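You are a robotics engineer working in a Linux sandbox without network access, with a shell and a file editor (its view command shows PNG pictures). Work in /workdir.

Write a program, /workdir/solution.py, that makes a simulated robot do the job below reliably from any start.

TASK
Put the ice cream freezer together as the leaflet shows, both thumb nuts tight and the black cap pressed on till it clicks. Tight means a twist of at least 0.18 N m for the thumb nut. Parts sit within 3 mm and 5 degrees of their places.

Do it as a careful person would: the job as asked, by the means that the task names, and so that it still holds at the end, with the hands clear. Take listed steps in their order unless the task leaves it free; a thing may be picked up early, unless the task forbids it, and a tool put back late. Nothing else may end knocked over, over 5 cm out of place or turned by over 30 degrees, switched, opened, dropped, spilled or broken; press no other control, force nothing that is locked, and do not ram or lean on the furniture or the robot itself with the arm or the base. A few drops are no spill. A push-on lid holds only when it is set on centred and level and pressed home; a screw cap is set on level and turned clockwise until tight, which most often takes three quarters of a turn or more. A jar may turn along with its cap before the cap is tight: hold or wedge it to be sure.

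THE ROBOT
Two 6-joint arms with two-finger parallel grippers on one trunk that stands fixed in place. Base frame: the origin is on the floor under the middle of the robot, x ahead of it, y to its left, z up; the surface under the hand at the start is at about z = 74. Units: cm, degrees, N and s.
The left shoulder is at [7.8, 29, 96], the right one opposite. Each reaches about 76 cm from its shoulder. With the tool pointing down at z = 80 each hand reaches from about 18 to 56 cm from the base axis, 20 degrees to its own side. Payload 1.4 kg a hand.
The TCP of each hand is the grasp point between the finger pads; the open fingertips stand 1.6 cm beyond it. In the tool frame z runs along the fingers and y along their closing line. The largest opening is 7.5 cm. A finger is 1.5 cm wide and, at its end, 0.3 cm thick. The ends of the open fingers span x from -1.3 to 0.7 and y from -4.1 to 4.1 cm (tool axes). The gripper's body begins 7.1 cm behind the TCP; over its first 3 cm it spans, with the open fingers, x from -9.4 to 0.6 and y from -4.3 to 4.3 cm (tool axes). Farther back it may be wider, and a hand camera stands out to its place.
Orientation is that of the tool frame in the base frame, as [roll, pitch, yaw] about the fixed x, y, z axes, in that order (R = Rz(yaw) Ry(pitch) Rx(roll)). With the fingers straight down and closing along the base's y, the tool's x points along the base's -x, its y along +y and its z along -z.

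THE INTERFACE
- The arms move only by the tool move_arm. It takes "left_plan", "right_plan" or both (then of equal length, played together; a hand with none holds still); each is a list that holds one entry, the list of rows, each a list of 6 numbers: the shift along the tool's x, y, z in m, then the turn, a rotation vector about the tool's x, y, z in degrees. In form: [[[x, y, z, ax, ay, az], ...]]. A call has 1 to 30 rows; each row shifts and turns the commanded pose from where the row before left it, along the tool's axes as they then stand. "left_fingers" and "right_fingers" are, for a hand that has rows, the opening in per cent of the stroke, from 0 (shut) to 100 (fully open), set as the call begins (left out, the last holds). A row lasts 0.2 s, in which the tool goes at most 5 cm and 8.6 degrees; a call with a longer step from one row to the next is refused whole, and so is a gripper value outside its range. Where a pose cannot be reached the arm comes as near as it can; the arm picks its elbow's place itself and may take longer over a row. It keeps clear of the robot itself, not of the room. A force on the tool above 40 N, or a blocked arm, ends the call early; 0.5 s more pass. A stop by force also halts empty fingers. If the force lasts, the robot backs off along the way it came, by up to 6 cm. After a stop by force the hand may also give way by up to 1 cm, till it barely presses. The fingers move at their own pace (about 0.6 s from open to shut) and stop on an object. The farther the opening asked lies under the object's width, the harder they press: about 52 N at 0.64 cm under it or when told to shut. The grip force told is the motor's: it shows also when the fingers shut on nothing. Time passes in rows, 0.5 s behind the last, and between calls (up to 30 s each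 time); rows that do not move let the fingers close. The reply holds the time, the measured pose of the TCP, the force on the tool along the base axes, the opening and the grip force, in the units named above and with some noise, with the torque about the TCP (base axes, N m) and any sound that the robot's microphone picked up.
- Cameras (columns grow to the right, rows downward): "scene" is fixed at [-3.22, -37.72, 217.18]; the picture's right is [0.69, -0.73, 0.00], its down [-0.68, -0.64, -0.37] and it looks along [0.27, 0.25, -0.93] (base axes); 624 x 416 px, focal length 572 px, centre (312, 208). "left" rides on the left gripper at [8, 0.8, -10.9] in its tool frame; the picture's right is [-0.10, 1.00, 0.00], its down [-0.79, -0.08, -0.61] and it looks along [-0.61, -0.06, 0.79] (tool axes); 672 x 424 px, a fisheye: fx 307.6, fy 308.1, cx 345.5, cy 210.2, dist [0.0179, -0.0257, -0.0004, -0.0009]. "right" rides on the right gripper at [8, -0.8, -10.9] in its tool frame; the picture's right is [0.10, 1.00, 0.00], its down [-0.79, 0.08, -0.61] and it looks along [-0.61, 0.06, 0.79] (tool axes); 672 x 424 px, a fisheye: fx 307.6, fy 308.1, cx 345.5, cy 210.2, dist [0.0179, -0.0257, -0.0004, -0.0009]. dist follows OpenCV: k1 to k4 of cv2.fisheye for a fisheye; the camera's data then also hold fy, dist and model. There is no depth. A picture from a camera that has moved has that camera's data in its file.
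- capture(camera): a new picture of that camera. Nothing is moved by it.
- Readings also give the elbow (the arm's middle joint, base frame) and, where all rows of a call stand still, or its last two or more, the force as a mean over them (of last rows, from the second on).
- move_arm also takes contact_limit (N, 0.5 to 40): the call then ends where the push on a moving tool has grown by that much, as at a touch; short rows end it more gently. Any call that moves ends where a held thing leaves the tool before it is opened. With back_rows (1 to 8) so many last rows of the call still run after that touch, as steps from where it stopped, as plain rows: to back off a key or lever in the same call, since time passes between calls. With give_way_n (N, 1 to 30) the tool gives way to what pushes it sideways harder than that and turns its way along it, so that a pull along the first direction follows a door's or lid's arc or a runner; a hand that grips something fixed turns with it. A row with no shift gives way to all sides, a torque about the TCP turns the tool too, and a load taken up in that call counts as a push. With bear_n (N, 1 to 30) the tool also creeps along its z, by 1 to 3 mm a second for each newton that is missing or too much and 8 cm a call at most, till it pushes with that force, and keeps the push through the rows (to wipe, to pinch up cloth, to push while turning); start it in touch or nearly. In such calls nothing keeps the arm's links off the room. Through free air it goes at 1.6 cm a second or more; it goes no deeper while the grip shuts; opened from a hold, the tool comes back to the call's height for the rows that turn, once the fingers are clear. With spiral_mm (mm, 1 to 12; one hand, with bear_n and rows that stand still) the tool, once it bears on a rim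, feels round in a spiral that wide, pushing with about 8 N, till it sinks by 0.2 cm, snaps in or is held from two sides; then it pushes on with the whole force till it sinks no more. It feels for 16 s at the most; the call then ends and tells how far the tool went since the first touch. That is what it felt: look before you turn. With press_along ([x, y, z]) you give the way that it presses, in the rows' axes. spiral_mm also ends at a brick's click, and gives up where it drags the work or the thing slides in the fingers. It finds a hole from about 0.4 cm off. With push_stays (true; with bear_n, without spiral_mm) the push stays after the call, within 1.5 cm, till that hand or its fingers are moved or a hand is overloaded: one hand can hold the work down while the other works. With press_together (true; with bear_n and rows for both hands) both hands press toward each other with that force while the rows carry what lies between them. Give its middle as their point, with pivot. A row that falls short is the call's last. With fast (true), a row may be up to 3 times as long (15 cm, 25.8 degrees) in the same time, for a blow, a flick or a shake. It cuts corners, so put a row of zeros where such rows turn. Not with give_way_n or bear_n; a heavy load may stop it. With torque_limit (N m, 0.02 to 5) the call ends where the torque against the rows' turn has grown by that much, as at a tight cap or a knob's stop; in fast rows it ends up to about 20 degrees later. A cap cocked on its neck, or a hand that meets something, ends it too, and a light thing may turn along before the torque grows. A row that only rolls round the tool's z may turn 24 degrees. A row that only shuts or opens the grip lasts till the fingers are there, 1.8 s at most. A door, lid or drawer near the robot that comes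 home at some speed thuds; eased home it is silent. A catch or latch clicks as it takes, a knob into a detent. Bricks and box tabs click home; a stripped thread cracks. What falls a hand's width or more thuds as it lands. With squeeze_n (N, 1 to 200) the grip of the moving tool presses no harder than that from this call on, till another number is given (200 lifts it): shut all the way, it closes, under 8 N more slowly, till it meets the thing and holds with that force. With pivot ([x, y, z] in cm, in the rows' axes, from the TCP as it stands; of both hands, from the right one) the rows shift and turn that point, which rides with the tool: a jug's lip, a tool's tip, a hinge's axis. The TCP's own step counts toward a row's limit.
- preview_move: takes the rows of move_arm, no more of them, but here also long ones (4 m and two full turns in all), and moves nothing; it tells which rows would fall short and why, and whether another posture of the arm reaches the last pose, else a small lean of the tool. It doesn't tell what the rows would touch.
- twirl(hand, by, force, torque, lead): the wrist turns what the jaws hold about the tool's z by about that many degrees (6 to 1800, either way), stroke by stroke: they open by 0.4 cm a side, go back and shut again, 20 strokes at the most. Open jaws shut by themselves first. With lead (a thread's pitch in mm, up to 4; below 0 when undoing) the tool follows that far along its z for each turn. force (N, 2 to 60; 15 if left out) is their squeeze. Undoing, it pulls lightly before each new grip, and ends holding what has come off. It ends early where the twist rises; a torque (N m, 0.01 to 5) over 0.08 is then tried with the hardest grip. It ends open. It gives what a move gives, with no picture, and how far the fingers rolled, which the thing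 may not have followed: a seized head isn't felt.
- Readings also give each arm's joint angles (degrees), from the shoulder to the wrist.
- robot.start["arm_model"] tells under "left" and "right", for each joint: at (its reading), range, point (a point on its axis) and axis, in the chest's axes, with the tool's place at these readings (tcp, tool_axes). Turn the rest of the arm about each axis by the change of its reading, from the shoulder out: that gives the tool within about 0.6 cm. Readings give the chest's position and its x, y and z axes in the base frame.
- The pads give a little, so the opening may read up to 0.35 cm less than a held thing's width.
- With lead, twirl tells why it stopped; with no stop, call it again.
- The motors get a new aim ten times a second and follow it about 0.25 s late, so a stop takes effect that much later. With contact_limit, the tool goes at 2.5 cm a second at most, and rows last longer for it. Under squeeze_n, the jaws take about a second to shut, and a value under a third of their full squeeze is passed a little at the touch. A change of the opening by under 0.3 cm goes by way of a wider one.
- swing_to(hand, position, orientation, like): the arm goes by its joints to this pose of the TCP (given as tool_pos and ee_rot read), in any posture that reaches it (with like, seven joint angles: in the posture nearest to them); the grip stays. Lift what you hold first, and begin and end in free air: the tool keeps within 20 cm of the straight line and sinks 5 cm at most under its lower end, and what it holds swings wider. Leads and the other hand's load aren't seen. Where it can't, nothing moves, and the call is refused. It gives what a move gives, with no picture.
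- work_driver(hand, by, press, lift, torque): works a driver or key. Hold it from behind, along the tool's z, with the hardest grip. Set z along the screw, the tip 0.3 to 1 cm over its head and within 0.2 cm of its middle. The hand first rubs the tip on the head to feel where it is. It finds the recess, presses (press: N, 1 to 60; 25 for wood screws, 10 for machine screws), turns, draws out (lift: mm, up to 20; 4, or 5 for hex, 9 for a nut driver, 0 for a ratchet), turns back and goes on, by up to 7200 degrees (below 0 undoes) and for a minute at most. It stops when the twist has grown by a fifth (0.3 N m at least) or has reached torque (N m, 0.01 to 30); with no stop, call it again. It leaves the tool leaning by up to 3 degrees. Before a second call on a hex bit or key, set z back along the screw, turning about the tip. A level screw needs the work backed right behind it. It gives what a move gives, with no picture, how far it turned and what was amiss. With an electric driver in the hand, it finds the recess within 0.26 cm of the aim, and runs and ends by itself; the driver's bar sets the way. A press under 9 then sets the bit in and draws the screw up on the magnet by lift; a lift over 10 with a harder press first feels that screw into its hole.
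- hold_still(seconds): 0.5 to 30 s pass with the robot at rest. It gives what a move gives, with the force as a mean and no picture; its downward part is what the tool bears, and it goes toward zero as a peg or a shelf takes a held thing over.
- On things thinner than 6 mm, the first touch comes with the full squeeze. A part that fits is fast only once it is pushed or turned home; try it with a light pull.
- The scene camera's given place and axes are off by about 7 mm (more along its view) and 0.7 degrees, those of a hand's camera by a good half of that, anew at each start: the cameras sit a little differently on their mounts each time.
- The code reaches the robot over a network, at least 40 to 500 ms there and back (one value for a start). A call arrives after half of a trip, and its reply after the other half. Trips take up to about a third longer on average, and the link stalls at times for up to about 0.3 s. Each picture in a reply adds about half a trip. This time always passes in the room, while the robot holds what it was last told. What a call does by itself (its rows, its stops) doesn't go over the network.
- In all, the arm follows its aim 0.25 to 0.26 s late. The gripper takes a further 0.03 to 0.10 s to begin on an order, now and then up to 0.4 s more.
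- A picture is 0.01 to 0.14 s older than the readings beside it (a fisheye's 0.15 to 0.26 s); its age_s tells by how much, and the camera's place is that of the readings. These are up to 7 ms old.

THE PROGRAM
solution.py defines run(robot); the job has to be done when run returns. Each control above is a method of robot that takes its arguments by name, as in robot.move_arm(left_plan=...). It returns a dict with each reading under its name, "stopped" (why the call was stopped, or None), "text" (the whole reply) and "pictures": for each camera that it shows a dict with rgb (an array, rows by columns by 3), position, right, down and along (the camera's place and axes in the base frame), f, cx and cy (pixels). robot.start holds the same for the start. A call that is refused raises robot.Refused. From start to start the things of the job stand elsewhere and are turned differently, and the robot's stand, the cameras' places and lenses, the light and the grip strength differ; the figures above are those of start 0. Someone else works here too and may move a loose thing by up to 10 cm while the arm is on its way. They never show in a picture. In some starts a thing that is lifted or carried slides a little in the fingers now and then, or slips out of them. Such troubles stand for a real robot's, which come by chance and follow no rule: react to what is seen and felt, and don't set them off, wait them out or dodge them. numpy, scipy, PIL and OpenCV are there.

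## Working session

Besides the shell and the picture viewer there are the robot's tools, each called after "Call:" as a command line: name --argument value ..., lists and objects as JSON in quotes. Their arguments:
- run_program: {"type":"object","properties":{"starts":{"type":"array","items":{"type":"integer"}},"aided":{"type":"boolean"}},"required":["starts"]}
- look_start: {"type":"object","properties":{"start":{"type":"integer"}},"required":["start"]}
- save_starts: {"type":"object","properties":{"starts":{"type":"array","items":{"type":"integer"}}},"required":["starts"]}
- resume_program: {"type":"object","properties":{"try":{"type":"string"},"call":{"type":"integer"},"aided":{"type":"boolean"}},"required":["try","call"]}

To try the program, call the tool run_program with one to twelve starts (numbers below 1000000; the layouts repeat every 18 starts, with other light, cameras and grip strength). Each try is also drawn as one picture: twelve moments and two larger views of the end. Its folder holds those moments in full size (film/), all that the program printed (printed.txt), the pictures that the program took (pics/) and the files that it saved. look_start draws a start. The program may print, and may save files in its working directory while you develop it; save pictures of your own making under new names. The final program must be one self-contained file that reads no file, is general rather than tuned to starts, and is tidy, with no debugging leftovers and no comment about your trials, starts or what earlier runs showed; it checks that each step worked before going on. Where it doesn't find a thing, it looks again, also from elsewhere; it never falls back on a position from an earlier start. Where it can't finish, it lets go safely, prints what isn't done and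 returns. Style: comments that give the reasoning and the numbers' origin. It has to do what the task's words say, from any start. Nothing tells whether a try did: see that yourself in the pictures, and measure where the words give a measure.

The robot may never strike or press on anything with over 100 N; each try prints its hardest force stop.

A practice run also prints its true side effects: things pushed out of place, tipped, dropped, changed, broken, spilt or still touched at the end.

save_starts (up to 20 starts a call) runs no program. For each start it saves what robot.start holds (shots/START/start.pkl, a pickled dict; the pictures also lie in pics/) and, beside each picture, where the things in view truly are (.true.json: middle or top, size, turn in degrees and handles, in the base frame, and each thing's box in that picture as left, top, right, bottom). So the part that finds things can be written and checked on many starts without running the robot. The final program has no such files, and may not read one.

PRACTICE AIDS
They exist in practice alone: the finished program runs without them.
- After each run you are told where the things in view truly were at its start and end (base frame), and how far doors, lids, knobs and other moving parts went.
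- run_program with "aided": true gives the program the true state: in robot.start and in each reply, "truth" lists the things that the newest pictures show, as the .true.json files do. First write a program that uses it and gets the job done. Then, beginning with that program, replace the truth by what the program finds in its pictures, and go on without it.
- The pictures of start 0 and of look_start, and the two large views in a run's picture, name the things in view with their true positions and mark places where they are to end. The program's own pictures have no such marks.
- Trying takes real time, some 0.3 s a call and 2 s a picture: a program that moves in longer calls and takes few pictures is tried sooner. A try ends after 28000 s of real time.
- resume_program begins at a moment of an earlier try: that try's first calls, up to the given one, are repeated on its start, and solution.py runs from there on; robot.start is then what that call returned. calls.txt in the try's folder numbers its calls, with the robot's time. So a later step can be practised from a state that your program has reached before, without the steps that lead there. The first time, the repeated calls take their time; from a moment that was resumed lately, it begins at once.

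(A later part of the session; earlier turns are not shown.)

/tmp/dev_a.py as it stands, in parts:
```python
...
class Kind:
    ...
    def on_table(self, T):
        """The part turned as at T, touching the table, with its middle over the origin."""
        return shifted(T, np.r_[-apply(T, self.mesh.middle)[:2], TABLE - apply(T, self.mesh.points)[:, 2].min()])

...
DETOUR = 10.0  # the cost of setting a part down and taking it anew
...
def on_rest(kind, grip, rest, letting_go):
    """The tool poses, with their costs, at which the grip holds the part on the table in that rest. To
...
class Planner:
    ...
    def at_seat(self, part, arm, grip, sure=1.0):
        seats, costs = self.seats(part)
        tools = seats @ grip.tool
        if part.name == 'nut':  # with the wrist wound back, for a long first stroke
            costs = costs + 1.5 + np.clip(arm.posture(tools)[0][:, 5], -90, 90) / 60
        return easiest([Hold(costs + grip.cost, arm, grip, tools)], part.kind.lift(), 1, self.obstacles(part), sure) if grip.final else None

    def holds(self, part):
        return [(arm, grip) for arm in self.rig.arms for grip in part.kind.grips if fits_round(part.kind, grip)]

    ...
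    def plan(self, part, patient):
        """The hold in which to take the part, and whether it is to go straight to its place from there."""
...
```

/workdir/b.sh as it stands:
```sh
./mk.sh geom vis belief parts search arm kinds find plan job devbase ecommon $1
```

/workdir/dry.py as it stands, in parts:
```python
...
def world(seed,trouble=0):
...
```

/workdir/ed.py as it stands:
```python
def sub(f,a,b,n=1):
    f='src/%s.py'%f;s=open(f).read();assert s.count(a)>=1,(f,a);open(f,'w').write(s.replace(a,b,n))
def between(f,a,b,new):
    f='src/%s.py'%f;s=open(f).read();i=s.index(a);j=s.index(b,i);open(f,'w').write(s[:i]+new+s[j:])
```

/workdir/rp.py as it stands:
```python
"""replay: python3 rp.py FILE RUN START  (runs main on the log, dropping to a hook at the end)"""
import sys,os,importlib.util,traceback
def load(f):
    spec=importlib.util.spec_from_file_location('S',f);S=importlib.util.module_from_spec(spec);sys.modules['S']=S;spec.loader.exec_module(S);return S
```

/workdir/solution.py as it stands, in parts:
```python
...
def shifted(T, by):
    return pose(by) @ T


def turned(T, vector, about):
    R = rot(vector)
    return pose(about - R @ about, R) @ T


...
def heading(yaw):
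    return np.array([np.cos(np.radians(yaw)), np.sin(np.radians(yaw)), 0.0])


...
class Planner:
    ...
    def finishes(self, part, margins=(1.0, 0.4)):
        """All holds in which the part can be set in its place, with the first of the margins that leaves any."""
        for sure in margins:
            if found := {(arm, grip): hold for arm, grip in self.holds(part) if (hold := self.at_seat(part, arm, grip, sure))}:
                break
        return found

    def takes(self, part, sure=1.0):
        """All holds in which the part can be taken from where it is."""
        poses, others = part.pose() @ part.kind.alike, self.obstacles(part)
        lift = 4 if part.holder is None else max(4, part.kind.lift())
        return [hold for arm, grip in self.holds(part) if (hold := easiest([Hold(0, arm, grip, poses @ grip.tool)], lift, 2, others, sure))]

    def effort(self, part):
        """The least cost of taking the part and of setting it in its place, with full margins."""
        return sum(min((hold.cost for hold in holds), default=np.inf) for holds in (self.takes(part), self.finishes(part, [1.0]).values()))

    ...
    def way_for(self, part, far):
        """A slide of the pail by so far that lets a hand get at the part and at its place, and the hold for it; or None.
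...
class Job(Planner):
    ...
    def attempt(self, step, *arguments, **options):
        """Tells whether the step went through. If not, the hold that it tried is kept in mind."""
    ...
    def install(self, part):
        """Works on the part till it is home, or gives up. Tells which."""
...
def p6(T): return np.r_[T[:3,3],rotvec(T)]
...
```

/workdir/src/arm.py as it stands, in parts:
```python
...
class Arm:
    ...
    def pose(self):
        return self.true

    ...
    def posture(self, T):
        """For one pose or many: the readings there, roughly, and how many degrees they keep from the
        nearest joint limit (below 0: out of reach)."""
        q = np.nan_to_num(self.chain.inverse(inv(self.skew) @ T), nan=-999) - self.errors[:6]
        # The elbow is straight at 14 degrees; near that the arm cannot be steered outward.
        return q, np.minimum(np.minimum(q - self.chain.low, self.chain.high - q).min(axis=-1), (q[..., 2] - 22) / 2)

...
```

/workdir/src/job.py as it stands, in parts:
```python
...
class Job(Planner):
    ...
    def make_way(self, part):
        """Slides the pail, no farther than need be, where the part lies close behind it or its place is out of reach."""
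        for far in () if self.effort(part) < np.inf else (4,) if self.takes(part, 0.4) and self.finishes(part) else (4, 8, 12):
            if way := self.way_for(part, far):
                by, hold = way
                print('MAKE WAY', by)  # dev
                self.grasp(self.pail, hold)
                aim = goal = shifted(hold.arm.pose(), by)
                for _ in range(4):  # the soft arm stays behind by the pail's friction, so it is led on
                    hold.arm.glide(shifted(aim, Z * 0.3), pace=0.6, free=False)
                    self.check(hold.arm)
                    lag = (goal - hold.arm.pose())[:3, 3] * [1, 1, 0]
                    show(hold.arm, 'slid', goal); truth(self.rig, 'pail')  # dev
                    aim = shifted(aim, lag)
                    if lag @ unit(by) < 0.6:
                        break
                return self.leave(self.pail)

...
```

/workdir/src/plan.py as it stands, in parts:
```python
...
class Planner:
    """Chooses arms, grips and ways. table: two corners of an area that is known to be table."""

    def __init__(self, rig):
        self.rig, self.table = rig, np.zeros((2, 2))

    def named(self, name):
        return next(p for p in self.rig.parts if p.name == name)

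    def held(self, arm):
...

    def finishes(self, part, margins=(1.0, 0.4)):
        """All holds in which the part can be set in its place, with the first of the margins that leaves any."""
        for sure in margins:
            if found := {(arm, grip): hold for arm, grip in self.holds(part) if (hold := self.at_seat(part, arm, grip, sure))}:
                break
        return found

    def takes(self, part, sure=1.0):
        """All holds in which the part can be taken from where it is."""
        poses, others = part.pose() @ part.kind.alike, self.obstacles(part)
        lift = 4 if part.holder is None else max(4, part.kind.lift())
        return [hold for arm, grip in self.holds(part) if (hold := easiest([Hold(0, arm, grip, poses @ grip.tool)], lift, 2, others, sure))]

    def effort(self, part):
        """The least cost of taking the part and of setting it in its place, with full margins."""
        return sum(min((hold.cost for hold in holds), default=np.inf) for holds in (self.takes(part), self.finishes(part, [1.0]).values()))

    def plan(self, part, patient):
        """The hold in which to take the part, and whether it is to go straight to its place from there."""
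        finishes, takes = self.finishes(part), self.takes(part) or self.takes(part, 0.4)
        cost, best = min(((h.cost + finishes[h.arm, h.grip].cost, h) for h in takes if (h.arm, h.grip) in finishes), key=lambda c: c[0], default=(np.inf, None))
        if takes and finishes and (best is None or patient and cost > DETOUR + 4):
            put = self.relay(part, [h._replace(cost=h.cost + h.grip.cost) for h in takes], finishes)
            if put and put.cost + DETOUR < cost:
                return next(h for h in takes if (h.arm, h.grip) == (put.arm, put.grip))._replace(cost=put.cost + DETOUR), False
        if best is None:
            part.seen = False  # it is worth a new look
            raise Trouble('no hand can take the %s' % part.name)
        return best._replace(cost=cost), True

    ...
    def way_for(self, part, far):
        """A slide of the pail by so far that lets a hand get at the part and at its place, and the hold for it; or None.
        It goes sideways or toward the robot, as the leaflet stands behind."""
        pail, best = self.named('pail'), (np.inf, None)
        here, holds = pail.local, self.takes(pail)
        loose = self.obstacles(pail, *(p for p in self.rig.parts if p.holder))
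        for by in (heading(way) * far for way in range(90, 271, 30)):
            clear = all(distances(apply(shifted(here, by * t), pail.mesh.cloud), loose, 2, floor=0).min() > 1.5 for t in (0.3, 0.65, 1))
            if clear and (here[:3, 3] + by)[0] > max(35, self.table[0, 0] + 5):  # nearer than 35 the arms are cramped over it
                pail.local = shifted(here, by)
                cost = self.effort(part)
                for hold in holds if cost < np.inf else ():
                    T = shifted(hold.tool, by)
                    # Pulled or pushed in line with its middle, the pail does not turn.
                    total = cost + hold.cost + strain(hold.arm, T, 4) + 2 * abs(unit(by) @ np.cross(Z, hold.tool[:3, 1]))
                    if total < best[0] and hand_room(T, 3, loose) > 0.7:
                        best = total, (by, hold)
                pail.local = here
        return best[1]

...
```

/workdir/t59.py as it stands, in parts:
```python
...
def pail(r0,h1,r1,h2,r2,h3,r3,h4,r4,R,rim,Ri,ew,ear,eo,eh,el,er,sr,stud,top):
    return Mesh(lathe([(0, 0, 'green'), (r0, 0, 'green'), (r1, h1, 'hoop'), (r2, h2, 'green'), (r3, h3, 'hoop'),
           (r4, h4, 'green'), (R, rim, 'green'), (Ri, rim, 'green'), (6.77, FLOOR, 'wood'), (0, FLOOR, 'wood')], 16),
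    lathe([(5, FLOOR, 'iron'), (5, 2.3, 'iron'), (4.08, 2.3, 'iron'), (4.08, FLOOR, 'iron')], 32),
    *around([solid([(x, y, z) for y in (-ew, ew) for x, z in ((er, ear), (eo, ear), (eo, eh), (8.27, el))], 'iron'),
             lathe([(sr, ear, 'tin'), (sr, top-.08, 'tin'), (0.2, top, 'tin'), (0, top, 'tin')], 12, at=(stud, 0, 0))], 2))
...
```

```bash
cd /workdir && cat > t64.py <<'E'
import os,sys
os.environ['SOL']=os.environ.get('SOL','solution.py')
from dry import *
seed=int(sys.argv[1])
job=world(seed,0)
out=io.StringIO()
with contextlib.redirect_stdout(out):
    for arm in job.rig.arms: job.attempt(job.park,arm)
    for p in job.steps[:3]: job.install(p)
b=job.steps[3]
print('pail',p6(job.pail.pose()),'bridge',p6(b.pose()),'table',job.table)
for p in job.steps[4:]: print(p.name,p6(p.pose()))
def sh(h): 
    g=h.grip
    print('  ',h.arm.side,'pt',g.point,'lean',g.lean,'gcost %.1f'%g.cost,'cost %.1f'%h.cost,'q',np.round(h.arm.posture(h.tool)[0]),'slack %.1f'%h.arm.posture(h.tool)[1])
for m in (1.0,0.4):
    F=sorted(job.finishes(b,[m]).values(),key=lambda h:h.cost);print('finishes',m,len(F))
    for h in F[:10]: sh(h)
T=sorted(job.takes(b),key=lambda h:h.cost);print('takes',len(T))
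for h in T[:5]: sh(h)
print('effort',job.effort(b))
for far in (4,8,12):
    w=job.way_for(b,far);print(far,w and w[0])
here=job.pail.local
for a in (-25,-15,15,25):
    job.pail.local=turned(here,Z*a,here[:3,3]);F=sorted(job.finishes(b,[1.0]).values(),key=lambda h:h.cost);print('turn',a,len(F),[round(h.cost,1) for h in F[:3]])
for far in (4,):
  for way in range(0,360,45):
    job.pail.local=shifted(here,heading(way)*far);F=sorted(job.finishes(b,[1.0]).values(),key=lambda h:h.cost);print('shift',way,len(F),[round(h.cost,1) for h in F[:3]])
E
python3 t64.py 140; python3 t64.py 122; cat src/arm.py
```

```text
pail [ 53.5  20.3  74.   -0.   -0.  -91. ] bridge [  53.8  -17.2   75.2   -0.    -0.  -108. ] table [[ 32.94 -28.39]
 [ 75.46  61.26]]
nut [37.6 23.6 74.   0.   0.  22. ]
nut [ 34.3 -16.4  74.    0.    0.  -17. ]
crank [ 70.64 -15.88  74.     0.     0.   -50.  ]
cap [ 43.6 -20.2  74.    0.    0.   80. ]
finishes 1.0 146
   left pt [0.  0.  0.3] lean 16 gcost 2.0 cost 3.6 q [ 13.  47.  59.  71.  73. -79.] slack 17.1
   left pt [0.  0.  0.3] lean 24 gcost 2.0 cost 3.6 q [ 10.  45.  62.  69.  65. -82.] slack 19.1
   left pt [0.  0.  0.3] lean -8 gcost 2.0 cost 3.8 q [ 5. 46. 64. 70. 80. 93.] slack 18.2
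   left pt [0.  0.  0.3] lean -16 gcost 2.0 cost 3.8 q [ 2. 46. 65. 68. 72. 90.] slack 20.0
   left pt [0.  0.  0.3] lean 0 gcost 2.0 cost 3.9 q [ 8. 46. 61. 72. 88. 96.] slack 15.7
   left pt [0.  0.  0.3] lean 32 gcost 2.0 cost 4.2 q [  7.  45.  64.  68.  56. -85.] slack 20.4
   left pt [3.4 0.  0.3] lean 24 gcost 2.8 cost 4.3 q [ 14.  46.  60.  68.  65. -78.] slack 19.0
   left pt [-2.8  0.   0.3] lean 16 gcost 2.7 cost 4.3 q [  9.  46.  61.  71.  72. -83.] slack 17.0
   left pt [0.  0.  0.3] lean 8 gcost 2.0 cost 4.4 q [ 16.  49.  55.  74.  81. -77.] slack 14.3
   left pt [3.4 0.  0.3] lean 0 gcost 2.8 cost 4.4 q [ 4. 45. 63. 72. 88. 91.] slack 16.3
finishes 0.4 154
   left pt [0.  0.  0.3] lean 16 gcost 2.0 cost 3.6 q [ 13.  47.  59.  71.  73. -79.] slack 17.1
   left pt [0.  0.  0.3] lean 24 gcost 2.0 cost 3.6 q [ 10.  45.  62.  69.  65. -82.] slack 19.1
   left pt [0.  0.  0.3] lean -8 gcost 2.0 cost 3.8 q [ 5. 46. 64. 70. 80. 93.] slack 18.2
   left pt [0.  0.  0.3] lean -16 gcost 2.0 cost 3.8 q [ 2. 46. 65. 68. 72. 90.] slack 20.0
   left pt [0.  0.  0.3] lean 0 gcost 2.0 cost 3.9 q [ 8. 46. 61. 72. 88. 96.] slack 15.7
   left pt [0.  0.  0.3] lean 32 gcost 2.0 cost 4.2 q [  7.  45.  64.  68.  56. -85.] slack 20.4
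   left pt [3.4 0.  0.3] lean 24 gcost 2.8 cost 4.3 q [ 14.  46.  60.  68.  65. -78.] slack 19.0
   left pt [-2.8  0.   0.3] lean 16 gcost 2.7 cost 4.3 q [  9.  46.  61.  71.  72. -83.] slack 17.0
   left pt [0.  0.  0.3] lean 8 gcost 2.0 cost 4.4 q [ 16.  49.  55.  74.  81. -77.] slack 14.3
   left pt [3.4 0.  0.3] lean 0 gcost 2.8 cost 4.4 q [ 4. 45. 63. 72. 88. 91.] slack 16.3
takes 233
   right pt [0.   0.   0.55] lean 0 gcost 4.0 cost 0.3 q [ 21.  63.  57.  56.  94. -49.] slack 17.6
   right pt [0.  0.  0.3] lean 0 gcost 2.0 cost 0.3 q [ 21.  64.  57.  55.  94. -49.] slack 17.7
   right pt [4.5 0.  0.3] lean 8 gcost 3.1 cost 0.3 q [ 23.  65.  53.  52.  88. -47.] slack 15.7
   right pt [4.5  0.   0.55] lean 8 gcost 5.1 cost 0.3 q [ 22.  65.  53.  53.  88. -47.] slack 15.7
   right pt [3.4 0.  0.3] lean 8 gcost 2.8 cost 0.4 q [ 22.  63.  58.  50.  88. -48.] slack 17.9
effort 3.916970707429999
4 [-3.46 -2.    0.  ]
8 [-6.93 -4.    0.  ]
12 [-10.39  -6.     0.  ]
turn -25 165 [np.float64(2.7), np.float64(3.1), np.float64(3.2)]
turn -15 140 [np.float64(3.5), np.float64(4.3), np.float64(4.4)]
turn 15 175 [np.float64(1.8), np.float64(2.5), np.float64(2.5)]
turn 25 158 [np.float64(1.0), np.float64(1.5), np.float64(1.8)]
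shift 0 51 [np.float64(9.0), np.float64(9.1), np.float64(9.1)]
shift 45 71 [np.float64(7.1), np.float64(7.7), np.float64(8.7)]
shift 90 154 [np.float64(3.5), np.float64(3.7), np.float64(3.7)]
shift 135 198 [np.float64(2.8), np.float64(2.9), np.float64(3.0)]
shift 180 234 [np.float64(2.6), np.float64(2.7), np.float64(2.8)]
shift 225 204 [np.float64(2.8), np.float64(3.0), np.float64(3.2)]
shift 270 138 [np.float64(3.5), np.float64(3.9), np.float64(4.0)]
shift 315 65 [np.float64(5.8), np.float64(6.1), np.float64(6.2)]
pail [ 53.5  20.3  74.   -0.   -0.  -91. ] bridge [  53.8  -17.2   75.2   -0.    -0.  -108. ] table [[ 32.94 -28.39]
 [ 75.46  61.26]]
nut [37.6 23.6 74.   0.   0.  22. ]
nut [ 34.3 -16.4  74.    0.    0.  -17. ]
crank [ 70.64 -15.88  74.     0.     0.   -50.  ]
cap [ 43.6 -20.2  74.    0.    0.   80. ]
finishes 1.0 169
   left pt [0.  0.  0.3] lean 8 gcost 2.0 cost 3.0 q [ 14.  49.  54.  68.  83. -77.] slack 16.2
   left pt [0.  0.  0.3] lean 16 gcost 2.0 cost 3.1 q [ 11.  47.  58.  66.  75. -80.] slack 18.0
   left pt [0.  0.  0.3] lean 0 gcost 2.0 cost 3.1 q [ 6. 47. 60. 67. 90. 95.] slack 18.9
   left pt [0.  0.  0.3] lean 24 gcost 2.0 cost 3.5 q [  8.  46.  60.  64.  66. -83.] slack 19.2
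   left pt [-2.8  0.   0.3] lean 8 gcost 2.7 cost 3.6 q [ 11.  48.  57.  68.  83. -81.] slack 17.7
   left pt [0.  0.  0.3] lean -8 gcost 2.0 cost 3.6 q [ 3. 47. 62. 65. 82. 92.] slack 19.9
   left pt [0.  0.  0.3] lean 8 gcost 2.0 cost 3.7 q [ 9. 48. 57. 70. 98. 98.] slack 17.3
   left pt [-2.8  0.   0.3] lean 0 gcost 2.7 cost 3.8 q [ 14.  50.  54.  70.  91. -78.] slack 16.2
   left pt [0.  0.  0.3] lean -16 gcost 2.0 cost 3.8 q [ 1. 47. 63. 64. 73. 89.] slack 20.5
   left pt [-2.8  0.   0.3] lean 16 gcost 2.7 cost 3.8 q [  8.  46.  59.  66.  74. -84.] slack 18.7
finishes 0.4 180
   left pt [0.  0.  0.3] lean 8 gcost 2.0 cost 3.0 q [ 14.  49.  54.  68.  83. -77.] slack 16.2
   left pt [0.  0.  0.3] lean 16 gcost 2.0 cost 3.1 q [ 11.  47.  58.  66.  75. -80.] slack 18.0
   left pt [0.  0.  0.3] lean 0 gcost 2.0 cost 3.1 q [ 6. 47. 60. 67. 90. 95.] slack 18.9
   left pt [0.  0.  0.3] lean 24 gcost 2.0 cost 3.5 q [  8.  46.  60.  64.  66. -83.] slack 19.2
   left pt [-2.8  0.   0.3] lean 8 gcost 2.7 cost 3.6 q [ 11.  48.  57.  68.  83. -81.] slack 17.7
   left pt [0.  0.  0.3] lean -8 gcost 2.0 cost 3.6 q [ 3. 47. 62. 65. 82. 92.] slack 19.9
   left pt [0.  0.  0.3] lean 8 gcost 2.0 cost 3.7 q [ 9. 48. 57. 70. 98. 98.] slack 17.3
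   left pt [-2.8  0.   0.3] lean 0 gcost 2.7 cost 3.8 q [ 14.  50.  54.  70.  91. -78.] slack 16.2
   left pt [0.  0.  0.3] lean -16 gcost 2.0 cost 3.8 q [ 1. 47. 63. 64. 73. 89.] slack 20.5
   left pt [-2.8  0.   0.3] lean 16 gcost 2.7 cost 3.8 q [  8.  46.  59.  66.  74. -84.] slack 18.7
takes 246
   right pt [0.   0.   0.55] lean 0 gcost 4.0 cost 0.4 q [ 20.  62.  59.  52.  94. -51.] slack 18.7
   right pt [0.  0.  0.3] lean 0 gcost 2.0 cost 0.4 q [ 20.  62.  60.  51.  94. -51.] slack 18.8
   right pt [4.5 0.  0.3] lean 8 gcost 3.1 cost 0.4 q [ 22.  64.  56.  49.  88. -49.] slack 16.9
   right pt [4.5  0.   0.55] lean 8 gcost 5.1 cost 0.4 q [ 22.  63.  56.  49.  88. -49.] slack 16.9
   right pt [-2.8  0.   0.3] lean 0 gcost 0.7 cost 0.4 q [ 16.  64.  55.  59.  90. -55.] slack 16.5
effort 3.3081608404790166
4 [-3.46 -2.    0.  ]
8 [-6.93 -4.    0.  ]
12 [-10.39  -6.     0.  ]
turn -25 195 [np.float64(2.7), np.float64(2.8), np.float64(2.9)]
turn -15 186 [np.float64(3.0), np.float64(3.1), np.float64(3.2)]
turn 15 196 [np.float64(1.6), np.float64(1.7), np.float64(2.1)]
turn 25 165 [np.float64(1.0), np.float64(1.5), np.float64(1.6)]
shift 0 55 [np.float64(9.1), np.float64(9.1), np.float64(9.3)]
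shift 45 80 [np.float64(5.9), np.float64(6.2), np.float64(7.3)]
shift 90 181 [np.float64(2.9), np.float64(2.9), np.float64(3.0)]
shift 135 247 [np.float64(2.3), np.float64(2.5), np.float64(2.6)]
shift 180 281 [np.float64(1.6), np.float64(1.7), np.float64(1.8)]
shift 225 250 [np.float64(2.0), np.float64(2.2), np.float64(2.2)]
shift 270 157 [np.float64(3.1), np.float64(3.3), np.float64(3.4)]
shift 315 76 [np.float64(5.3), np.float64(6.1), np.float64(6.4)]
class Trouble(Exception):
    """A step did not work out."""


class Arm:
    """One arm. Its readings come from the motors; the true joint angles differ from them by an
    offset, a sag under the hand's weight, play in the gears and a small wobble, and its foot sits
    a little askew. All of that is estimated."""

    def __init__(self, rig, side):
        self.rig, self.side, belief = rig, side, rig.belief
        start = rig.robot.start
        self.chain = Chain(start['arm_model'][side], np.array(start['chest position']))
        self.foot = Thing(belief, side + ' foot', None, None, pose(self.chain.base), doubt(0.7, (0.9, 0.9, 0)))
        self.slot = belief.claim(self, np.r_[1.2, 1, 1, 2.5, 2.5, 2.5, np.repeat([0.25, 0.03, WOBBLE], 6)])
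        self.errors = np.r_[np.zeros(6), SAG, PLAY, np.zeros(6)]
        self.play, self.q, self.width, self.halted, self.failures = np.zeros(6), None, None, False, []
        self.hand = Thing(belief, side + ' hand', None, self)
        self.read(start)
        self.aim, self.bias, self.way = self.reading, np.zeros(6), np.zeros(6)
        self.mount = inv(self.reading) @ View(start['pictures'][side]).pose
        self.camera = Thing(belief, side + ' camera', None, self, self.mount, doubt(0.6, 0.35))

    def read(self, reply):
        side = self.side
        self.reading = pose(reply[side + '_tool_pos'], Rotation.from_euler('xyz', reply[side + '_ee_rot'], degrees=True).as_matrix())
        self.force, self.torque = np.array(reply[side + '_contact_force']), np.array(reply[side + '_ft_torque'])
        self.grip = reply[side + '_gripper_force']
        if self.width != reply[side + '_gripper_width']:
            self.width = reply[side + '_gripper_width']
            self.fingers = Mesh(*finger_pieces(self.width), PALM)
            self.hand.mesh = Mesh(*finger_pieces(self.width), PALM, *WRIST)
        # The pose is told more finely than the joint angles, so these are worked back from it.
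        told, q = np.array(reply[side + '_joint angles'])[self.chain.used], self.chain.inverse(self.reading)
        q = q if np.abs(q - told).max() < 1 else told
        travel = np.zeros(6) if self.q is None else q - self.q
        travel = np.sign(travel) * np.maximum(np.abs(travel) - 0.06, 0)  # less the readings' noise
        self.q, self.play = q, np.clip(self.play - travel / 0.15, -1, 1)
        keep = np.r_[np.ones(18), np.exp(-np.abs(travel) / 0.7)]
        belief = self.rig.belief
        self.errors = self.errors * keep
        belief.P[self.slot] *= keep[:, None]
        belief.P[:, self.slot] *= keep
        belief.loosen(self.slot, np.r_[0.01 * np.sqrt(np.abs(travel)), np.zeros(12), WOBBLE * np.sqrt(1 - keep[18:] ** 2)])
        self.absorb(0)

    def basis(self, q):
        """The joints' errors (degrees) per unit of each unknown."""
        T, points, axes = self.chain.links(q)
        lever = np.sum(axes * np.cross(apply(T, [-3.5, 0, -9.5]) - points, -Z), axis=1)
        return np.hstack([np.eye(6), np.diag(lever / 30), np.diag(self.play), np.eye(6)])

    def absorb(self, change):
        self.errors = self.errors + change
        B = self.basis(self.q)
        self.skew = self.foot.pose() @ pose(-self.chain.base)
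        T, points, axes = self.chain.links(self.q + B @ self.errors)
        self.true = self.skew @ T
        self.screws = adjoint(self.skew) @ np.radians(np.vstack([np.cross(points, axes).T, axes.T])) @ B

    def pose(self):
        return self.true

    def rates(self):
        J = self.foot.rates()
        J[:, self.slot] = self.screws
        return J

    def pose_at(self, q):
        """Where the tool truly is at these readings."""
        return self.skew @ self.chain.forward(q + self.basis(q) @ self.errors)

    def joints_for(self, T):
        """The readings at which the tool is truly at T."""
        q = self.chain.inverse(inv(self.skew) @ T)
        if np.isnan(q).any():
            raise Trouble('a pose lies beyond the %s arm' % self.side)
        return q - self.basis(q - self.errors[:6]) @ self.errors

    def posture(self, T):
        """For one pose or many: the readings there, roughly, and how many degrees they keep from the
        nearest joint limit (below 0: out of reach)."""
        q = np.nan_to_num(self.chain.inverse(inv(self.skew) @ T), nan=-999) - self.errors[:6]
        # The elbow is straight at 14 degrees; near that the arm cannot be steered outward.
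        return q, np.minimum(np.minimum(q - self.chain.low, self.chain.high - q).min(axis=-1), (q[..., 2] - 22) / 2)

    def slack(self, T):
        return self.posture(T)[1]

    def bodies(self):
        """The hand and, as stout blocks, the links: (mesh, pose)."""
        joints = apply(self.skew, self.chain.links(self.q)[1])
        corners = block(*[(-4.3, 4.3)] * 3, 'black')[0]
        links = Mesh(*(solid(np.vstack([a + corners, b + corners]), 'black') for a, b in zip(joints, joints[1:])))
        return [(self.hand.mesh, self.pose()), (links, np.eye(4))]

    def send(self, aims, fingers=None, **options):
        """Plays these commanded poses, a row each, or more where the step is too long for one."""
        if fingers is not None:
            options[self.side + '_fingers'] = float(np.clip(100 * fingers / 7.5, 0, 100))
        poses = [self.aim]
        for T in aims:
            start, (far, angle) = poses[-1], gap(poses[-1], T)
            count = int(max(1, np.ceil(far / 4.8), np.ceil(angle / 8.4)))
            poses += [between(start, T, (i + 1) / count) for i in range(count)]
        for first in range(0, len(poses) - 1, 30):
            some = poses[first:first + 31]
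            rows = [[float(v) for v in (*step[:3, 3] / 100, *rotvec(step))] for step in (inv(A) @ B for A, B in zip(some, some[1:]))]
            reply = self.rig.call('move_arm', **{self.side + '_plan': [rows]}, **options)
            self.halted = reply['stopped'] or next((key for key in reply if 'out of reach' in key), None)
            self.aim = self.reading if self.halted else some[-1]
            if self.halted:
                break

    def follow(self, path, rest=2, free=True, push=0.0, **options):
        """Takes the joints through these readings. Friction makes each joint trail its command by
        a dead band, so the command leads by that much in the way the joint goes. What is left
        over at the end of a free move (the load, a command that a stop has shifted) is learnt.
        push: the command leads by so much more that the tool presses straight down with this force."""
        T, points, axes = self.chain.links(path[-1])
        lead = np.degrees(np.sum(axes * np.cross((T[:3, 3] - points) / 100, -Z * push), axis=1) / STIFFNESS)
        aims, last, way = [], self.q - lead, self.way.copy()
        for q in path:
            way, last = np.clip(way + (q - last) / 0.12, -1, 1), q
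            aims.append(self.chain.forward(q + self.bias + DEAD_BAND * way + lead))
        self.send(aims + aims[-1:] * rest, **options)
        self.way = way
        if free and not self.halted:
            # Loads account for 2 degrees at most. More would come from a touch, and press ever harder.
            self.bias = np.clip(self.bias + 0.6 * np.clip(path[-1] - self.q, -1.5, 1.5) * np.abs(way), -2.2, 2.2)

    def ease(self):
        """Stops pressing on anything, so that the hand does not spring away when it lets go."""
        self.way = np.zeros(6)
        self.follow([self.q], free=False)

    def jaws(self, width, squeeze=200):
        self.send([self.aim] * 2, fingers=width, squeeze_n=squeeze)

    def line(self, poses, pace):
        """The readings along straight lines through these true poses, pace cm apart at most."""
        path, last = [], self.pose()
        for T in poses:
            far, angle = gap(last, T)
            count = int(max(1, np.ceil(far / pace), np.ceil(angle / min(6, 2 * pace + 2))))
            path += [self.joints_for(between(last, T, (i + 1) / count)) for i in range(count)]
            last = T
        return path

    def glide(self, *poses, pace=3.0, **options):
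        self.follow(self.line(poses, pace), **options)


DEAD_BAND = np.array([0.14, 0.8, 0.38, 0.32, 0.24, 0.24])  # degrees, from slow sweeps of each joint
STIFFNESS = np.array([80, 80, 80, 14, 10, 10])  # N m per radian, from pressing on the table
# Fitted to camera poses all over the table: degrees per 30 cm of the hand's lever, and half the play.
SAG, PLAY = np.array([0, 0.35, 0, 0.9, 1.1, 0.1]), np.array([0.14, 0.04, 0, 0, 0.06, 0.04])
WOBBLE = 0.08  # degrees that a joint may lie off after a move, beyond what is modelled


class Rig:
    """The robot, with both arms, its cameras and what is known of them."""

    def __init__(self, robot):
        self.robot, self.belief, self.parts, self.tables, self.heard = robot, Belief(), [], {}, ''
        self.left, self.right = self.arms = [Arm(self, 'left'), Arm(self, 'right')]
        self.scene = Thing(self.belief, 'scene camera', None, None, View(robot.start['pictures']['scene']).pose, doubt((0.7, 0.7, 1.5), 0.7))

    def call(self, name, **arguments):
        try:
            reply = getattr(self.robot, name)(**arguments)
        except self.robot.Refused as refusal:
            raise Trouble('the robot refused a move: %s' % refusal)
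        self.heard += str(reply.get('heard', ''))
        for arm in self.arms:
            arm.read(reply)
        return reply

    def other(self, arm):
        return self.arms[arm is self.left]

    def view(self, arm, pictures=None):
        """A picture from the arm's camera or (None) the scene's, with the robot itself masked out."""
        name = arm.side if arm else 'scene'
        view = View((pictures or self.robot.capture(camera=name)['pictures'])[name])
        view.arm, view.camera, view.whole = arm, arm.camera if arm else self.scene, view.free
        C = inv(view.camera.pose())
        bodies = [body for other in self.arms for body in ([(arm.fingers, arm.pose())] if other is arm else other.bodies())]
        view.free = view.free * (cv2.dilate(sum(shadow(view, mesh, C @ T) for mesh, T in bodies), np.ones((7, 7), np.uint8)) == 0)
        if name not in self.tables:
            self.tables[name] = table_colour(view)
        view.table = self.tables[name]
        return view

    def kept(self, view):
        """Lets the view stay of use when the arm has moved on: the filter keeps where its camera was."""
        if view.arm:
            view.camera = Thing(self.belief, 'earlier camera', None, view.camera)
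            view.camera.pass_to(None)
        return view

    def hiders(self, view, thing):
        """What may stand between the camera and the thing, as (mesh, pose in the camera)."""
        C = inv(view.camera.pose())
        middle = apply(C @ thing.pose(), thing.mesh.middle)
        found = []
        for other in self.parts:
            if other is not thing and other.seen:
                U = C @ other.pose()
                m = apply(U, other.mesh.middle)
                along = np.clip(m @ unit(middle), 0, np.linalg.norm(middle))
                if np.linalg.norm(m - along * unit(middle)) < other.mesh.radius + thing.mesh.radius:
                    found.append((other.mesh, U))
        return found

    def sight(self, view, thing, jumps=(), need=0.55):
        """Looks for the thing where it is believed to be, and takes in what the picture shows. jumps:
        covariances of sudden moves that it may have made; one counts if it explains the picture
        clearly better. Gives the fit; its 'good' tells whether the thing was there."""
        camera = view.camera
        H = self.belief.against(thing, camera)
        T, S, others = inv(camera.pose()) @ thing.pose(), self.belief.covariance(H), self.hiders(view, thing)
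        fit, leap = Fit(view, thing.mesh, T, S, others), 0
        for jump in jumps:
            if fit.support > 0.85 and fit.surprise < 3:
                break
            wide = Fit(view, thing.mesh, T, S + jump, others)
            if wide.support > fit.support + 0.06 or (fit.surprise > 4.5 and wide.support > fit.support - 0.02):
                fit, leap = wide, jump
        fit.good, fit.leapt = fit.support >= need and fit.surprise < 6, np.any(leap)
        if fit.good:
            self.belief.P[thing.slot, thing.slot] += leap
            self.belief.settle(H, fit.motion, fit.information)
        return fit

    def calibrate(self, view):
        """The fingers' outline in the camera's own picture tells how it sits on its mount."""
        arm, free = view.arm, view.free
        view.free, view.maps = view.whole.copy(), {}
        view.free[285:] = 0  # lower down the picture shows the palm, which is modelled only roughly
        H = self.belief.against(arm.hand, arm.camera)
        fit = Fit(view, arm.fingers, inv(arm.camera.local), self.belief.covariance(H), rims_only=True)
        if fit.support > 0.5:
            self.belief.settle(H, fit.motion, fit.information)
        view.free, view.maps = free, {}
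        return fit
```

```bash
cd /workdir && rm -rf old/src_g && cp -r src old/src_g && cat ed.py && cat src/main.py src/m1.py src/head.py && cat > /tmp/e1.py <<'E'
from ed import *
between('plan','    def finishes(self, part','    def takes(self','''    def finishes(self, part, margins=(1.0, 0.4)):
        """All holds in which the part can be set in its place. One that needs a smaller margin costs more than a detour."""
        found = {}
        for (rank, sure), (arm, grip) in product(enumerate(margins), self.holds(part)):
            if (arm, grip) not in found and (hold := self.at_seat(part, arm, grip, sure)):
                found[arm, grip] = hold._replace(cost=hold.cost + rank * 1.5 * DETOUR)
        return found

''')
between('plan','    def effort(self, part','    def plan(self','''    def effort(self, part):
        """The least cost, with full margins, of getting the part to its place, straight or by way of the table."""
        kind, finishes = part.kind, self.finishes(part, [1.0])
        anew = next((h for h in sorted(finishes.values(), key=lambda h: h.cost) if len(on_rest(kind, h.grip, kind.on_table(np.eye(4)), False)[1])), None)
        return min((h.cost + extra + last.cost for h in self.takes(part) for extra, last in ((0, finishes.get((h.arm, h.grip))), (DETOUR, anew)) if last),
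                   default=np.inf)

''')
sub('plan','''        """A slide of the pail by so far that lets a hand get at the part and at its place, and the hold for it; or None.
        It goes sideways or toward the robot, as the leaflet stands behind."""''','''        """A slide of the pail, to so far from where it first stood, that lets a hand get at the part and at its
        place, and the hold for it; or None. It goes sideways or toward the robot, as the leaflet stands behind."""''')
sub('plan','''        for by in (heading(way) * far for way in range(90, 271, 30)):
            clear = all(''','''        for by in ((self.stand + heading(way) * far - here[:3, 3]) * [1, 1, 0] for way in range(90, 271, 30)):
            clear = np.linalg.norm(by) > 1.5 and all(''')
sub('plan','''table: two corners of an area that is known to be table."""''','''table: two corners of an area that is known to be table. stand: where the pail first stood."""''')
sub('plan','self.rig, self.table = rig, np.zeros((2, 2))','self.rig, self.table, self.stand = rig, np.zeros((2, 2)), None')
sub('job','''        for far in () if self.effort(part) < np.inf''','''        self.stand = self.pail.pose()[:3, 3] if self.stand is None else self.stand
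        for far in () if self.effort(part) < np.inf''')
E
PYTHONPATH=. python3 /tmp/e1.py && ./b.sh m1 && (python3 dry.py 0.3 '[140,32,50]' & python3 dry.py 0.3 '[122,19,31]'; wait)
```

```text
def sub(f,a,b,n=1):
    f='src/%s.py'%f;s=open(f).read();assert s.count(a)>=1,(f,a);open(f,'w').write(s.replace(a,b,n))
def between(f,a,b,new):
    f='src/%s.py'%f;s=open(f).read();i=s.index(a);j=s.index(b,i);open(f,'w').write(s[:i]+new+s[j:])
def run(robot):
    job = Job(robot)
    job.begin()
    for part in job.steps:
        if not job.install(part):
            break
    job.finish()
    missing = [part.name for part in job.steps if not part.home]
    print('Not done: ' + ', '.join(missing) if missing else 'The freezer is put together.')
def main(robot,start):
    job=Job(robot);job.begin();dump(job,'begun')
    all(job.install(p) for p in job.steps)
    job.finish()
    print('DONE',[(p.name,p.home) for p in job.steps])
"""Puts the ice cream freezer together in the leaflet's order: canister, dasher, lid, bridge, both
thumb nuts, crank and cap.

The parts fit with about 1 mm of play, while the arms' readings are off by some millimetres and
degrees. So everything is steered by sight: models of the parts are laid on the pictures' edges, and
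one Kalman filter holds the parts' poses together with the errors of the arms and the cameras. Each
part is looked at before it is taken, in the hand, over its place and after it is let go; a part
that was moved, has slid or has fallen is looked for and taken anew.

Lengths are in cm and angles in degrees unless said otherwise. A pose is a 4 x 4 matrix.
"""
122 L14 OK   20s ['moved dasher(43,-0)'] ['MAKE WAY [-3.46', 'SET DOWN crank'] {}
140 L14 OK   25s ['moved bridge(60,-22)', 'moved crank(37,-6)', 'moved cap(38,-26)'] ['MAKE WAY [-3.46', 'SET DOWN bridge', 'SET DOWN crank'] {}
19 L1 OK   9s ['moved cap(39,-1)'] ['MAKE WAY [-3.46'] {}
31 L13 OK   10s ['moved bridge(56,-20)'] ['SET DOWN crank'] {}
32 L14 OK   17s ['moved lid(59,58)', 'moved bridge(42,2)', 'moved nut(37,-25)', 'moved crank(65,-12)'] ['SET DOWN bridge', 'SET DOWN crank'] {}
50 L14 OK   14s ['moved nut(42,25)', 'moved cap(34,-19)'] ['SET DOWN bridge', 'SET DOWN crank'] {}
```

```bash
cd /workdir && cp solution.py /tmp/dev_b.py && cp solution.py old/dev038.py && (SOL=/tmp/dev_b.py nohup nice -n 10 python3 dry.py 0.35 'range(160,340)' > /tmp/d2.txt 2>&1 &)
```

```text
(no output)
```

Call:
run_program --starts '[27,32,34,35,36,37]' --aided true

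```text
start 27: the program ran to its end; ended at 999 s after 546 calls; force stops 0; side effects: none; picture: runs/038_start27/film.png
truly, at the start (base frame, cm): freezer pail middle [39.3, 22.2, 81.9], turned -179.0 degrees; cream canister middle [62.8, 15.3, 79.6], turned -173.0 degrees; dasher middle [26.3, 40.7, 81.9], turned -100.0 degrees; canister lid middle [57.3, 56.2, 75.2], turned 0.0 degrees; bridge middle [51.6, -12.4, 75.7], turned -102.0 degrees; crank middle [36.0, -5.0, 76.5], turned 161.0 degrees; thumb nut middle [34.8, 9.6, 74.7], turned -165.0 degrees; thumb nut middle [40.5, 4.0, 74.7], turned 165.0 degrees; crank cap middle [56.0, 2.9, 74.9], turned -41.0 degrees; bridge rest middle [51.6, -12.4, 74.6], turned -102.0 degrees
truly, at the end (base frame, cm): freezer pail middle [39.2, 22.2, 81.9], turned 180.0 degrees; cream canister middle [39.3, 22.2, 80.8], turned -179.0 degrees; canister lid middle [39.3, 22.2, 87.0], turned -40.0 degrees; bridge middle [39.3, 22.3, 88.8], turned 0.0 degrees; crank middle [39.2, 19.2, 91.6], turned -93.0 degrees; thumb nut middle [29.3, 22.3, 89.8], turned -177.0 degrees; thumb nut middle [49.1, 22.1, 89.8], turned 118.0 degrees; crank cap middle [39.3, 22.2, 91.4], turned -26.0 degrees

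start 32: the program ran to its end; ended at 1188 s after 578 calls; force stops 0; side effects: none; picture: runs/038_start32/film.png
truly, at the start (base frame, cm): freezer pail middle [53.5, 20.3, 81.9], turned -91.0 degrees; cream canister middle [50.9, 43.1, 79.6], turned -2.0 degrees; dasher middle [39.7, 2.2, 81.9], turned 47.0 degrees; canister lid middle [54.3, 57.0, 75.2], turned -35.0 degrees; bridge middle [53.8, -17.2, 75.7], turned -108.0 degrees; crank middle [72.5, -18.1, 76.5], turned -50.0 degrees; thumb nut middle [37.6, 23.5, 74.7], turned 22.0 degrees; thumb nut middle [34.3, -16.4, 74.7], turned -17.0 degrees; crank cap middle [43.6, -20.3, 74.9], turned 80.0 degrees
truly, at the end (base frame, cm): freezer pail middle [51.0, 18.8, 81.9], turned -91.0 degrees; cream canister middle [51.1, 18.7, 80.8], turned -22.0 degrees; canister lid middle [51.1, 18.8, 87.0], turned -68.0 degrees; bridge middle [51.1, 18.9, 88.8], turned -91.0 degrees; crank middle [54.1, 18.8, 91.6], turned -1.0 degrees; thumb nut middle [51.2, 28.7, 89.8], turned -4.0 degrees; thumb nut middle [50.9, 8.9, 89.8], turned -37.0 degrees; crank cap middle [51.1, 18.8, 91.4], turned 106.0 degrees

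start 34: the program ran to its end; ended at 967 s after 468 calls; force stops 0; side effects: none; picture: runs/038_start34/film.png
truly, at the start (base frame, cm): freezer pail middle [37.9, 18.1, 81.9], turned -98.0 degrees; cream canister middle [55.6, 38.7, 79.6], turned -4.0 degrees; dasher middle [31.5, 38.1, 81.9], turned 99.0 degrees; canister lid middle [46.8, 56.6, 75.2], turned -91.0 degrees; bridge middle [47.3, -11.3, 75.7], turned -111.0 degrees; crank middle [49.9, 2.7, 76.5], turned 180.0 degrees; thumb nut middle [55.3, 14.2, 74.7], turned 107.0 degrees; thumb nut middle [23.7, 6.0, 74.7], turned -153.0 degrees; crank cap middle [38.8, -15.0, 74.9], turned 89.0 degrees; bridge rest middle [47.3, -11.3, 74.6], turned -111.0 degrees
truly, at the end (base frame, cm): freezer pail middle [37.8, 18.2, 81.9], turned -98.0 degrees; cream canister middle [37.8, 18.1, 80.8], turned -24.0 degrees; canister lid middle [37.9, 18.1, 87.0], turned -135.0 degrees; bridge middle [37.9, 18.2, 88.8], turned -98.0 degrees; crank middle [34.9, 18.6, 91.6], turned 172.0 degrees; thumb nut middle [39.2, 28.0, 89.8], turned 104.0 degrees; thumb nut middle [36.5, 8.4, 89.8], turned 111.0 degrees; crank cap middle [37.9, 18.2, 91.4], turned 117.0 degrees

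start 35: the program ran to its end; ended at 1033 s after 499 calls; force stops 0; side effects: none; picture: runs/038_start35/film.png
truly, at the start (base frame, cm): freezer pail middle [46.5, 2.3, 81.9], turned -91.0 degrees; cream canister middle [49.8, 25.9, 79.6], turned 105.0 degrees; dasher middle [34.9, 21.1, 81.9], turned 70.0 degrees; canister lid middle [46.3, 42.8, 75.2], turned -171.0 degrees; bridge middle [56.2, -22.9, 75.7], turned -96.0 degrees; crank middle [38.0, -27.6, 76.5], turned -45.0 degrees; thumb nut middle [31.9, 7.8, 74.7], turned -10.0 degrees; thumb nut middle [31.8, 0.8, 74.7], turned 167.0 degrees; crank cap middle [38.1, -18.8, 74.9], turned 160.0 degrees; bridge rest middle [56.2, -22.9, 74.6], turned -96.0 degrees
truly, at the end (base frame, cm): freezer pail middle [46.5, 2.2, 81.9], turned -90.0 degrees; cream canister middle [46.6, 2.2, 80.8], turned 93.0 degrees; dasher middle [46.6, 2.2, 83.5], turned 90.0 degrees; canister lid middle [46.7, 2.3, 87.0], turned 102.0 degrees; bridge middle [46.6, 2.3, 88.8], turned -91.0 degrees; crank middle [49.6, 2.3, 91.6], turned 1.0 degrees; thumb nut middle [46.5, -7.7, 89.8], turned -28.0 degrees; thumb nut middle [46.6, 12.1, 89.8], turned 119.0 degrees; crank cap middle [46.6, 2.2, 91.4], turned -170.0 degrees

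start 36: the program ran to its end; ended at 1064 s after 574 calls; force stops 0; side effects: none; picture: runs/038_start36/film.png
truly, at the start (base frame, cm): freezer pail middle [46.3, 11.6, 81.9], turned -19.0 degrees; cream canister middle [33.4, 32.9, 79.6], turned 140.0 degrees; dasher middle [24.9, 17.4, 81.9], turned -90.0 degrees; canister lid middle [61.6, 40.3, 75.2], turned -155.0 degrees; bridge middle [48.3, -21.7, 75.7], turned -93.0 degrees; crank middle [39.3, -26.3, 76.5], turned -144.0 degrees; thumb nut middle [55.3, -10.7, 74.7], turned -108.0 degrees; thumb nut middle [35.4, -19.1, 74.7], turned 13.0 degrees; crank cap middle [23.8, -8.7, 74.9], turned 112.0 degrees; bridge rest middle [48.3, -21.7, 74.6], turned -93.0 degrees
truly, at the end (base frame, cm): freezer pail middle [46.2, 11.6, 81.9], turned -20.0 degrees; cream canister middle [46.3, 11.6, 80.8], turned 102.0 degrees; canister lid middle [46.3, 11.6, 87.0], turned 167.0 degrees; bridge middle [46.3, 11.6, 88.8], turned -19.0 degrees; crank middle [47.3, 14.5, 91.6], turned 70.0 degrees; thumb nut middle [55.6, 8.3, 89.8], turned -158.0 degrees; thumb nut middle [36.9, 14.9, 89.8], turned -45.0 degrees; crank cap middle [46.3, 11.7, 91.4], turned 174.0 degrees

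start 37: the program ran to its end; ended at 1076 s after 520 calls; force stops 0; side effects: none; picture: runs/038_start37/film.png
truly, at the start (base frame, cm): freezer pail middle [49.4, 15.7, 81.9], turned -102.0 degrees; cream canister middle [43.2, 38.7, 79.6], turned 37.0 degrees; dasher middle [47.9, 55.4, 81.9], turned 158.0 degrees; canister lid middle [30.7, 39.0, 75.2], turned -178.0 degrees; bridge middle [56.9, -14.3, 75.7], turned -109.0 degrees; crank middle [42.9, -13.3, 76.5], turned -180.0 degrees; thumb nut middle [65.7, 12.3, 74.7], turned 66.0 degrees; thumb nut middle [35.4, -2.5, 74.7], turned 1.0 degrees; crank cap middle [35.2, -9.0, 74.9], turned -79.0 degrees
truly, at the end (base frame, cm): freezer pail middle [47.4, 14.4, 81.9], turned -101.0 degrees; cream canister middle [47.5, 14.4, 80.8], turned 10.0 degrees; canister lid middle [47.6, 14.5, 87.0], turned 131.0 degrees; bridge middle [47.5, 14.4, 88.8], turned -101.0 degrees; crank middle [44.6, 15.1, 91.7], turned 169.0 degrees; thumb nut middle [45.5, 4.7, 89.8], turned 22.0 degrees; thumb nut middle [49.3, 24.1, 89.8], turned -42.0 degrees; crank cap middle [47.6, 14.5, 91.4], turned -43.0 degrees
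```

```bash
cd /workdir; cat brief.sh; for s in 27 32 34 35 36 37; do echo "== $s"; ./brief.sh 038 $s | cut -c1-170; done
```

```text
#!/bin/bash
for d in /workdir/runs/$(printf %03d $1)_start${2:-*}; do echo "##### $d"; grep -v '     try\|  see \|truth \|stroke \|turned to\|in hand\|lifted\|   gate\|at grip\|=== state\|tighten\|   start \|torque grew\|   sunk \|press 8\|heard.: .snap' $d/dbg.txt | cut -c1-170 | awk '/^PICK|^FIT|^SCREW|released/{printf "%s | ", ($1=="released"? "rel" $3 $4 $5 $6 : $1 " " $2 " " $3 " " $4 " " $5 " " $6 " " $7); if($1=="released")print ""; next}{print}' ; done
== 27
##### /workdir/runs/003_start27
== 32
##### /workdir/runs/003_start32
== 34
##### /workdir/runs/003_start34
== 35
##### /workdir/runs/003_start35
== 36
##### /workdir/runs/003_start36
== 37
##### /workdir/runs/003_start37./brief.sh: line 2: printf: 038: invalid octal number
grep: /workdir/runs/003_start27/dbg.txt: No such file or directory
./brief.sh: line 2: printf: 038: invalid octal number
grep: /workdir/runs/003_start32/dbg.txt: No such file or directory
./brief.sh: line 2: printf: 038: invalid octal number
grep: /workdir/runs/003_start34/dbg.txt: No such file or directory
./brief.sh: line 2: printf: 038: invalid octal number
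grep: /workdir/runs/003_start35/dbg.txt: No such file or directory
./brief.sh: line 2: printf: 038: invalid octal number
grep: /workdir/runs/003_start36/dbg.txt: No such file or directory
./brief.sh: line 2: printf: 038: invalid octal number
grep: /workdir/runs/003_start37/dbg.txt: No such file or directory
```

```bash
cd /workdir && wc -l /tmp/d2.txt; grep -E "FAIL|limit|touch|: [0-9]+[,}]" /tmp/d2.txt | cut -c1-420; pgrep -f dry.py
```

```text
125 /tmp/d2.txt
162 L0 OK   13s ['moved dasher(29,9)', 'touch0.11@bridge', 'moved bridge(55,-28)', 'touch0.10@bridge'] ['SET DOWN bridge'] {}
166 L4 FAIL 281s ['moved canister(61,18)', 'moved dasher(37,39)', 'moved bridge(58,-19)'] [] {'no hand can take the bridge': 13}
173 L11 FAIL 41s ['moved canister(64,27)', 'moved lid(55,54)', 'moved nut(41,-9)', 'moved nut(70,4)'] [] {'no hand can take the nut': 13}
180 L0 OK   15s ['moved bridge(55,-27)', 'touch0.11@bridge', 'moved cap(24,-17)'] ['SET DOWN bridge'] {}
191 L11 OK   9s ['moved dasher(43,53)', 'moved nut(63,7)', 'touch0.11@nut'] [] {}
198 L0 OK   18s ['moved canister(38,40)', 'moved dasher(25,10)', 'moved bridge(57,-26)', 'touch0.10@bridge', 'moved nut(50,-11)', 'moved crank(40,-28)'] ['SET DOWN bridge'] {}
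207 L9 FAIL 149s ['moved bridge(60,-16)'] [] {'no hand can take the bridge': 13}
234 L0 OK   10s ['touch0.10@bridge', 'moved nut(61,-18)', 'moved nut(29,-21)'] [] {}
235 L1 FAIL 268s ['moved dasher(49,63)', 'moved bridge(64,-20)'] [] {'no hand can take the bridge': 13}
261 L9 FAIL 113s ['moved canister(58,24)', 'moved dasher(30,35)', 'moved lid(62,62)', 'moved bridge(59,-11)'] [] {'no hand can take the bridge': 13}
266 L14 FAIL 196s ['moved canister(54,41)', 'moved dasher(39,-5)', 'moved lid(58,66)', 'moved bridge(63,-14)'] [] {'no hand can take the bridge': 13}
271 L1 FAIL 254s ['moved lid(36,40)', 'moved bridge(65,-18)'] [] {'no hand can take the bridge': 13}
10770
```

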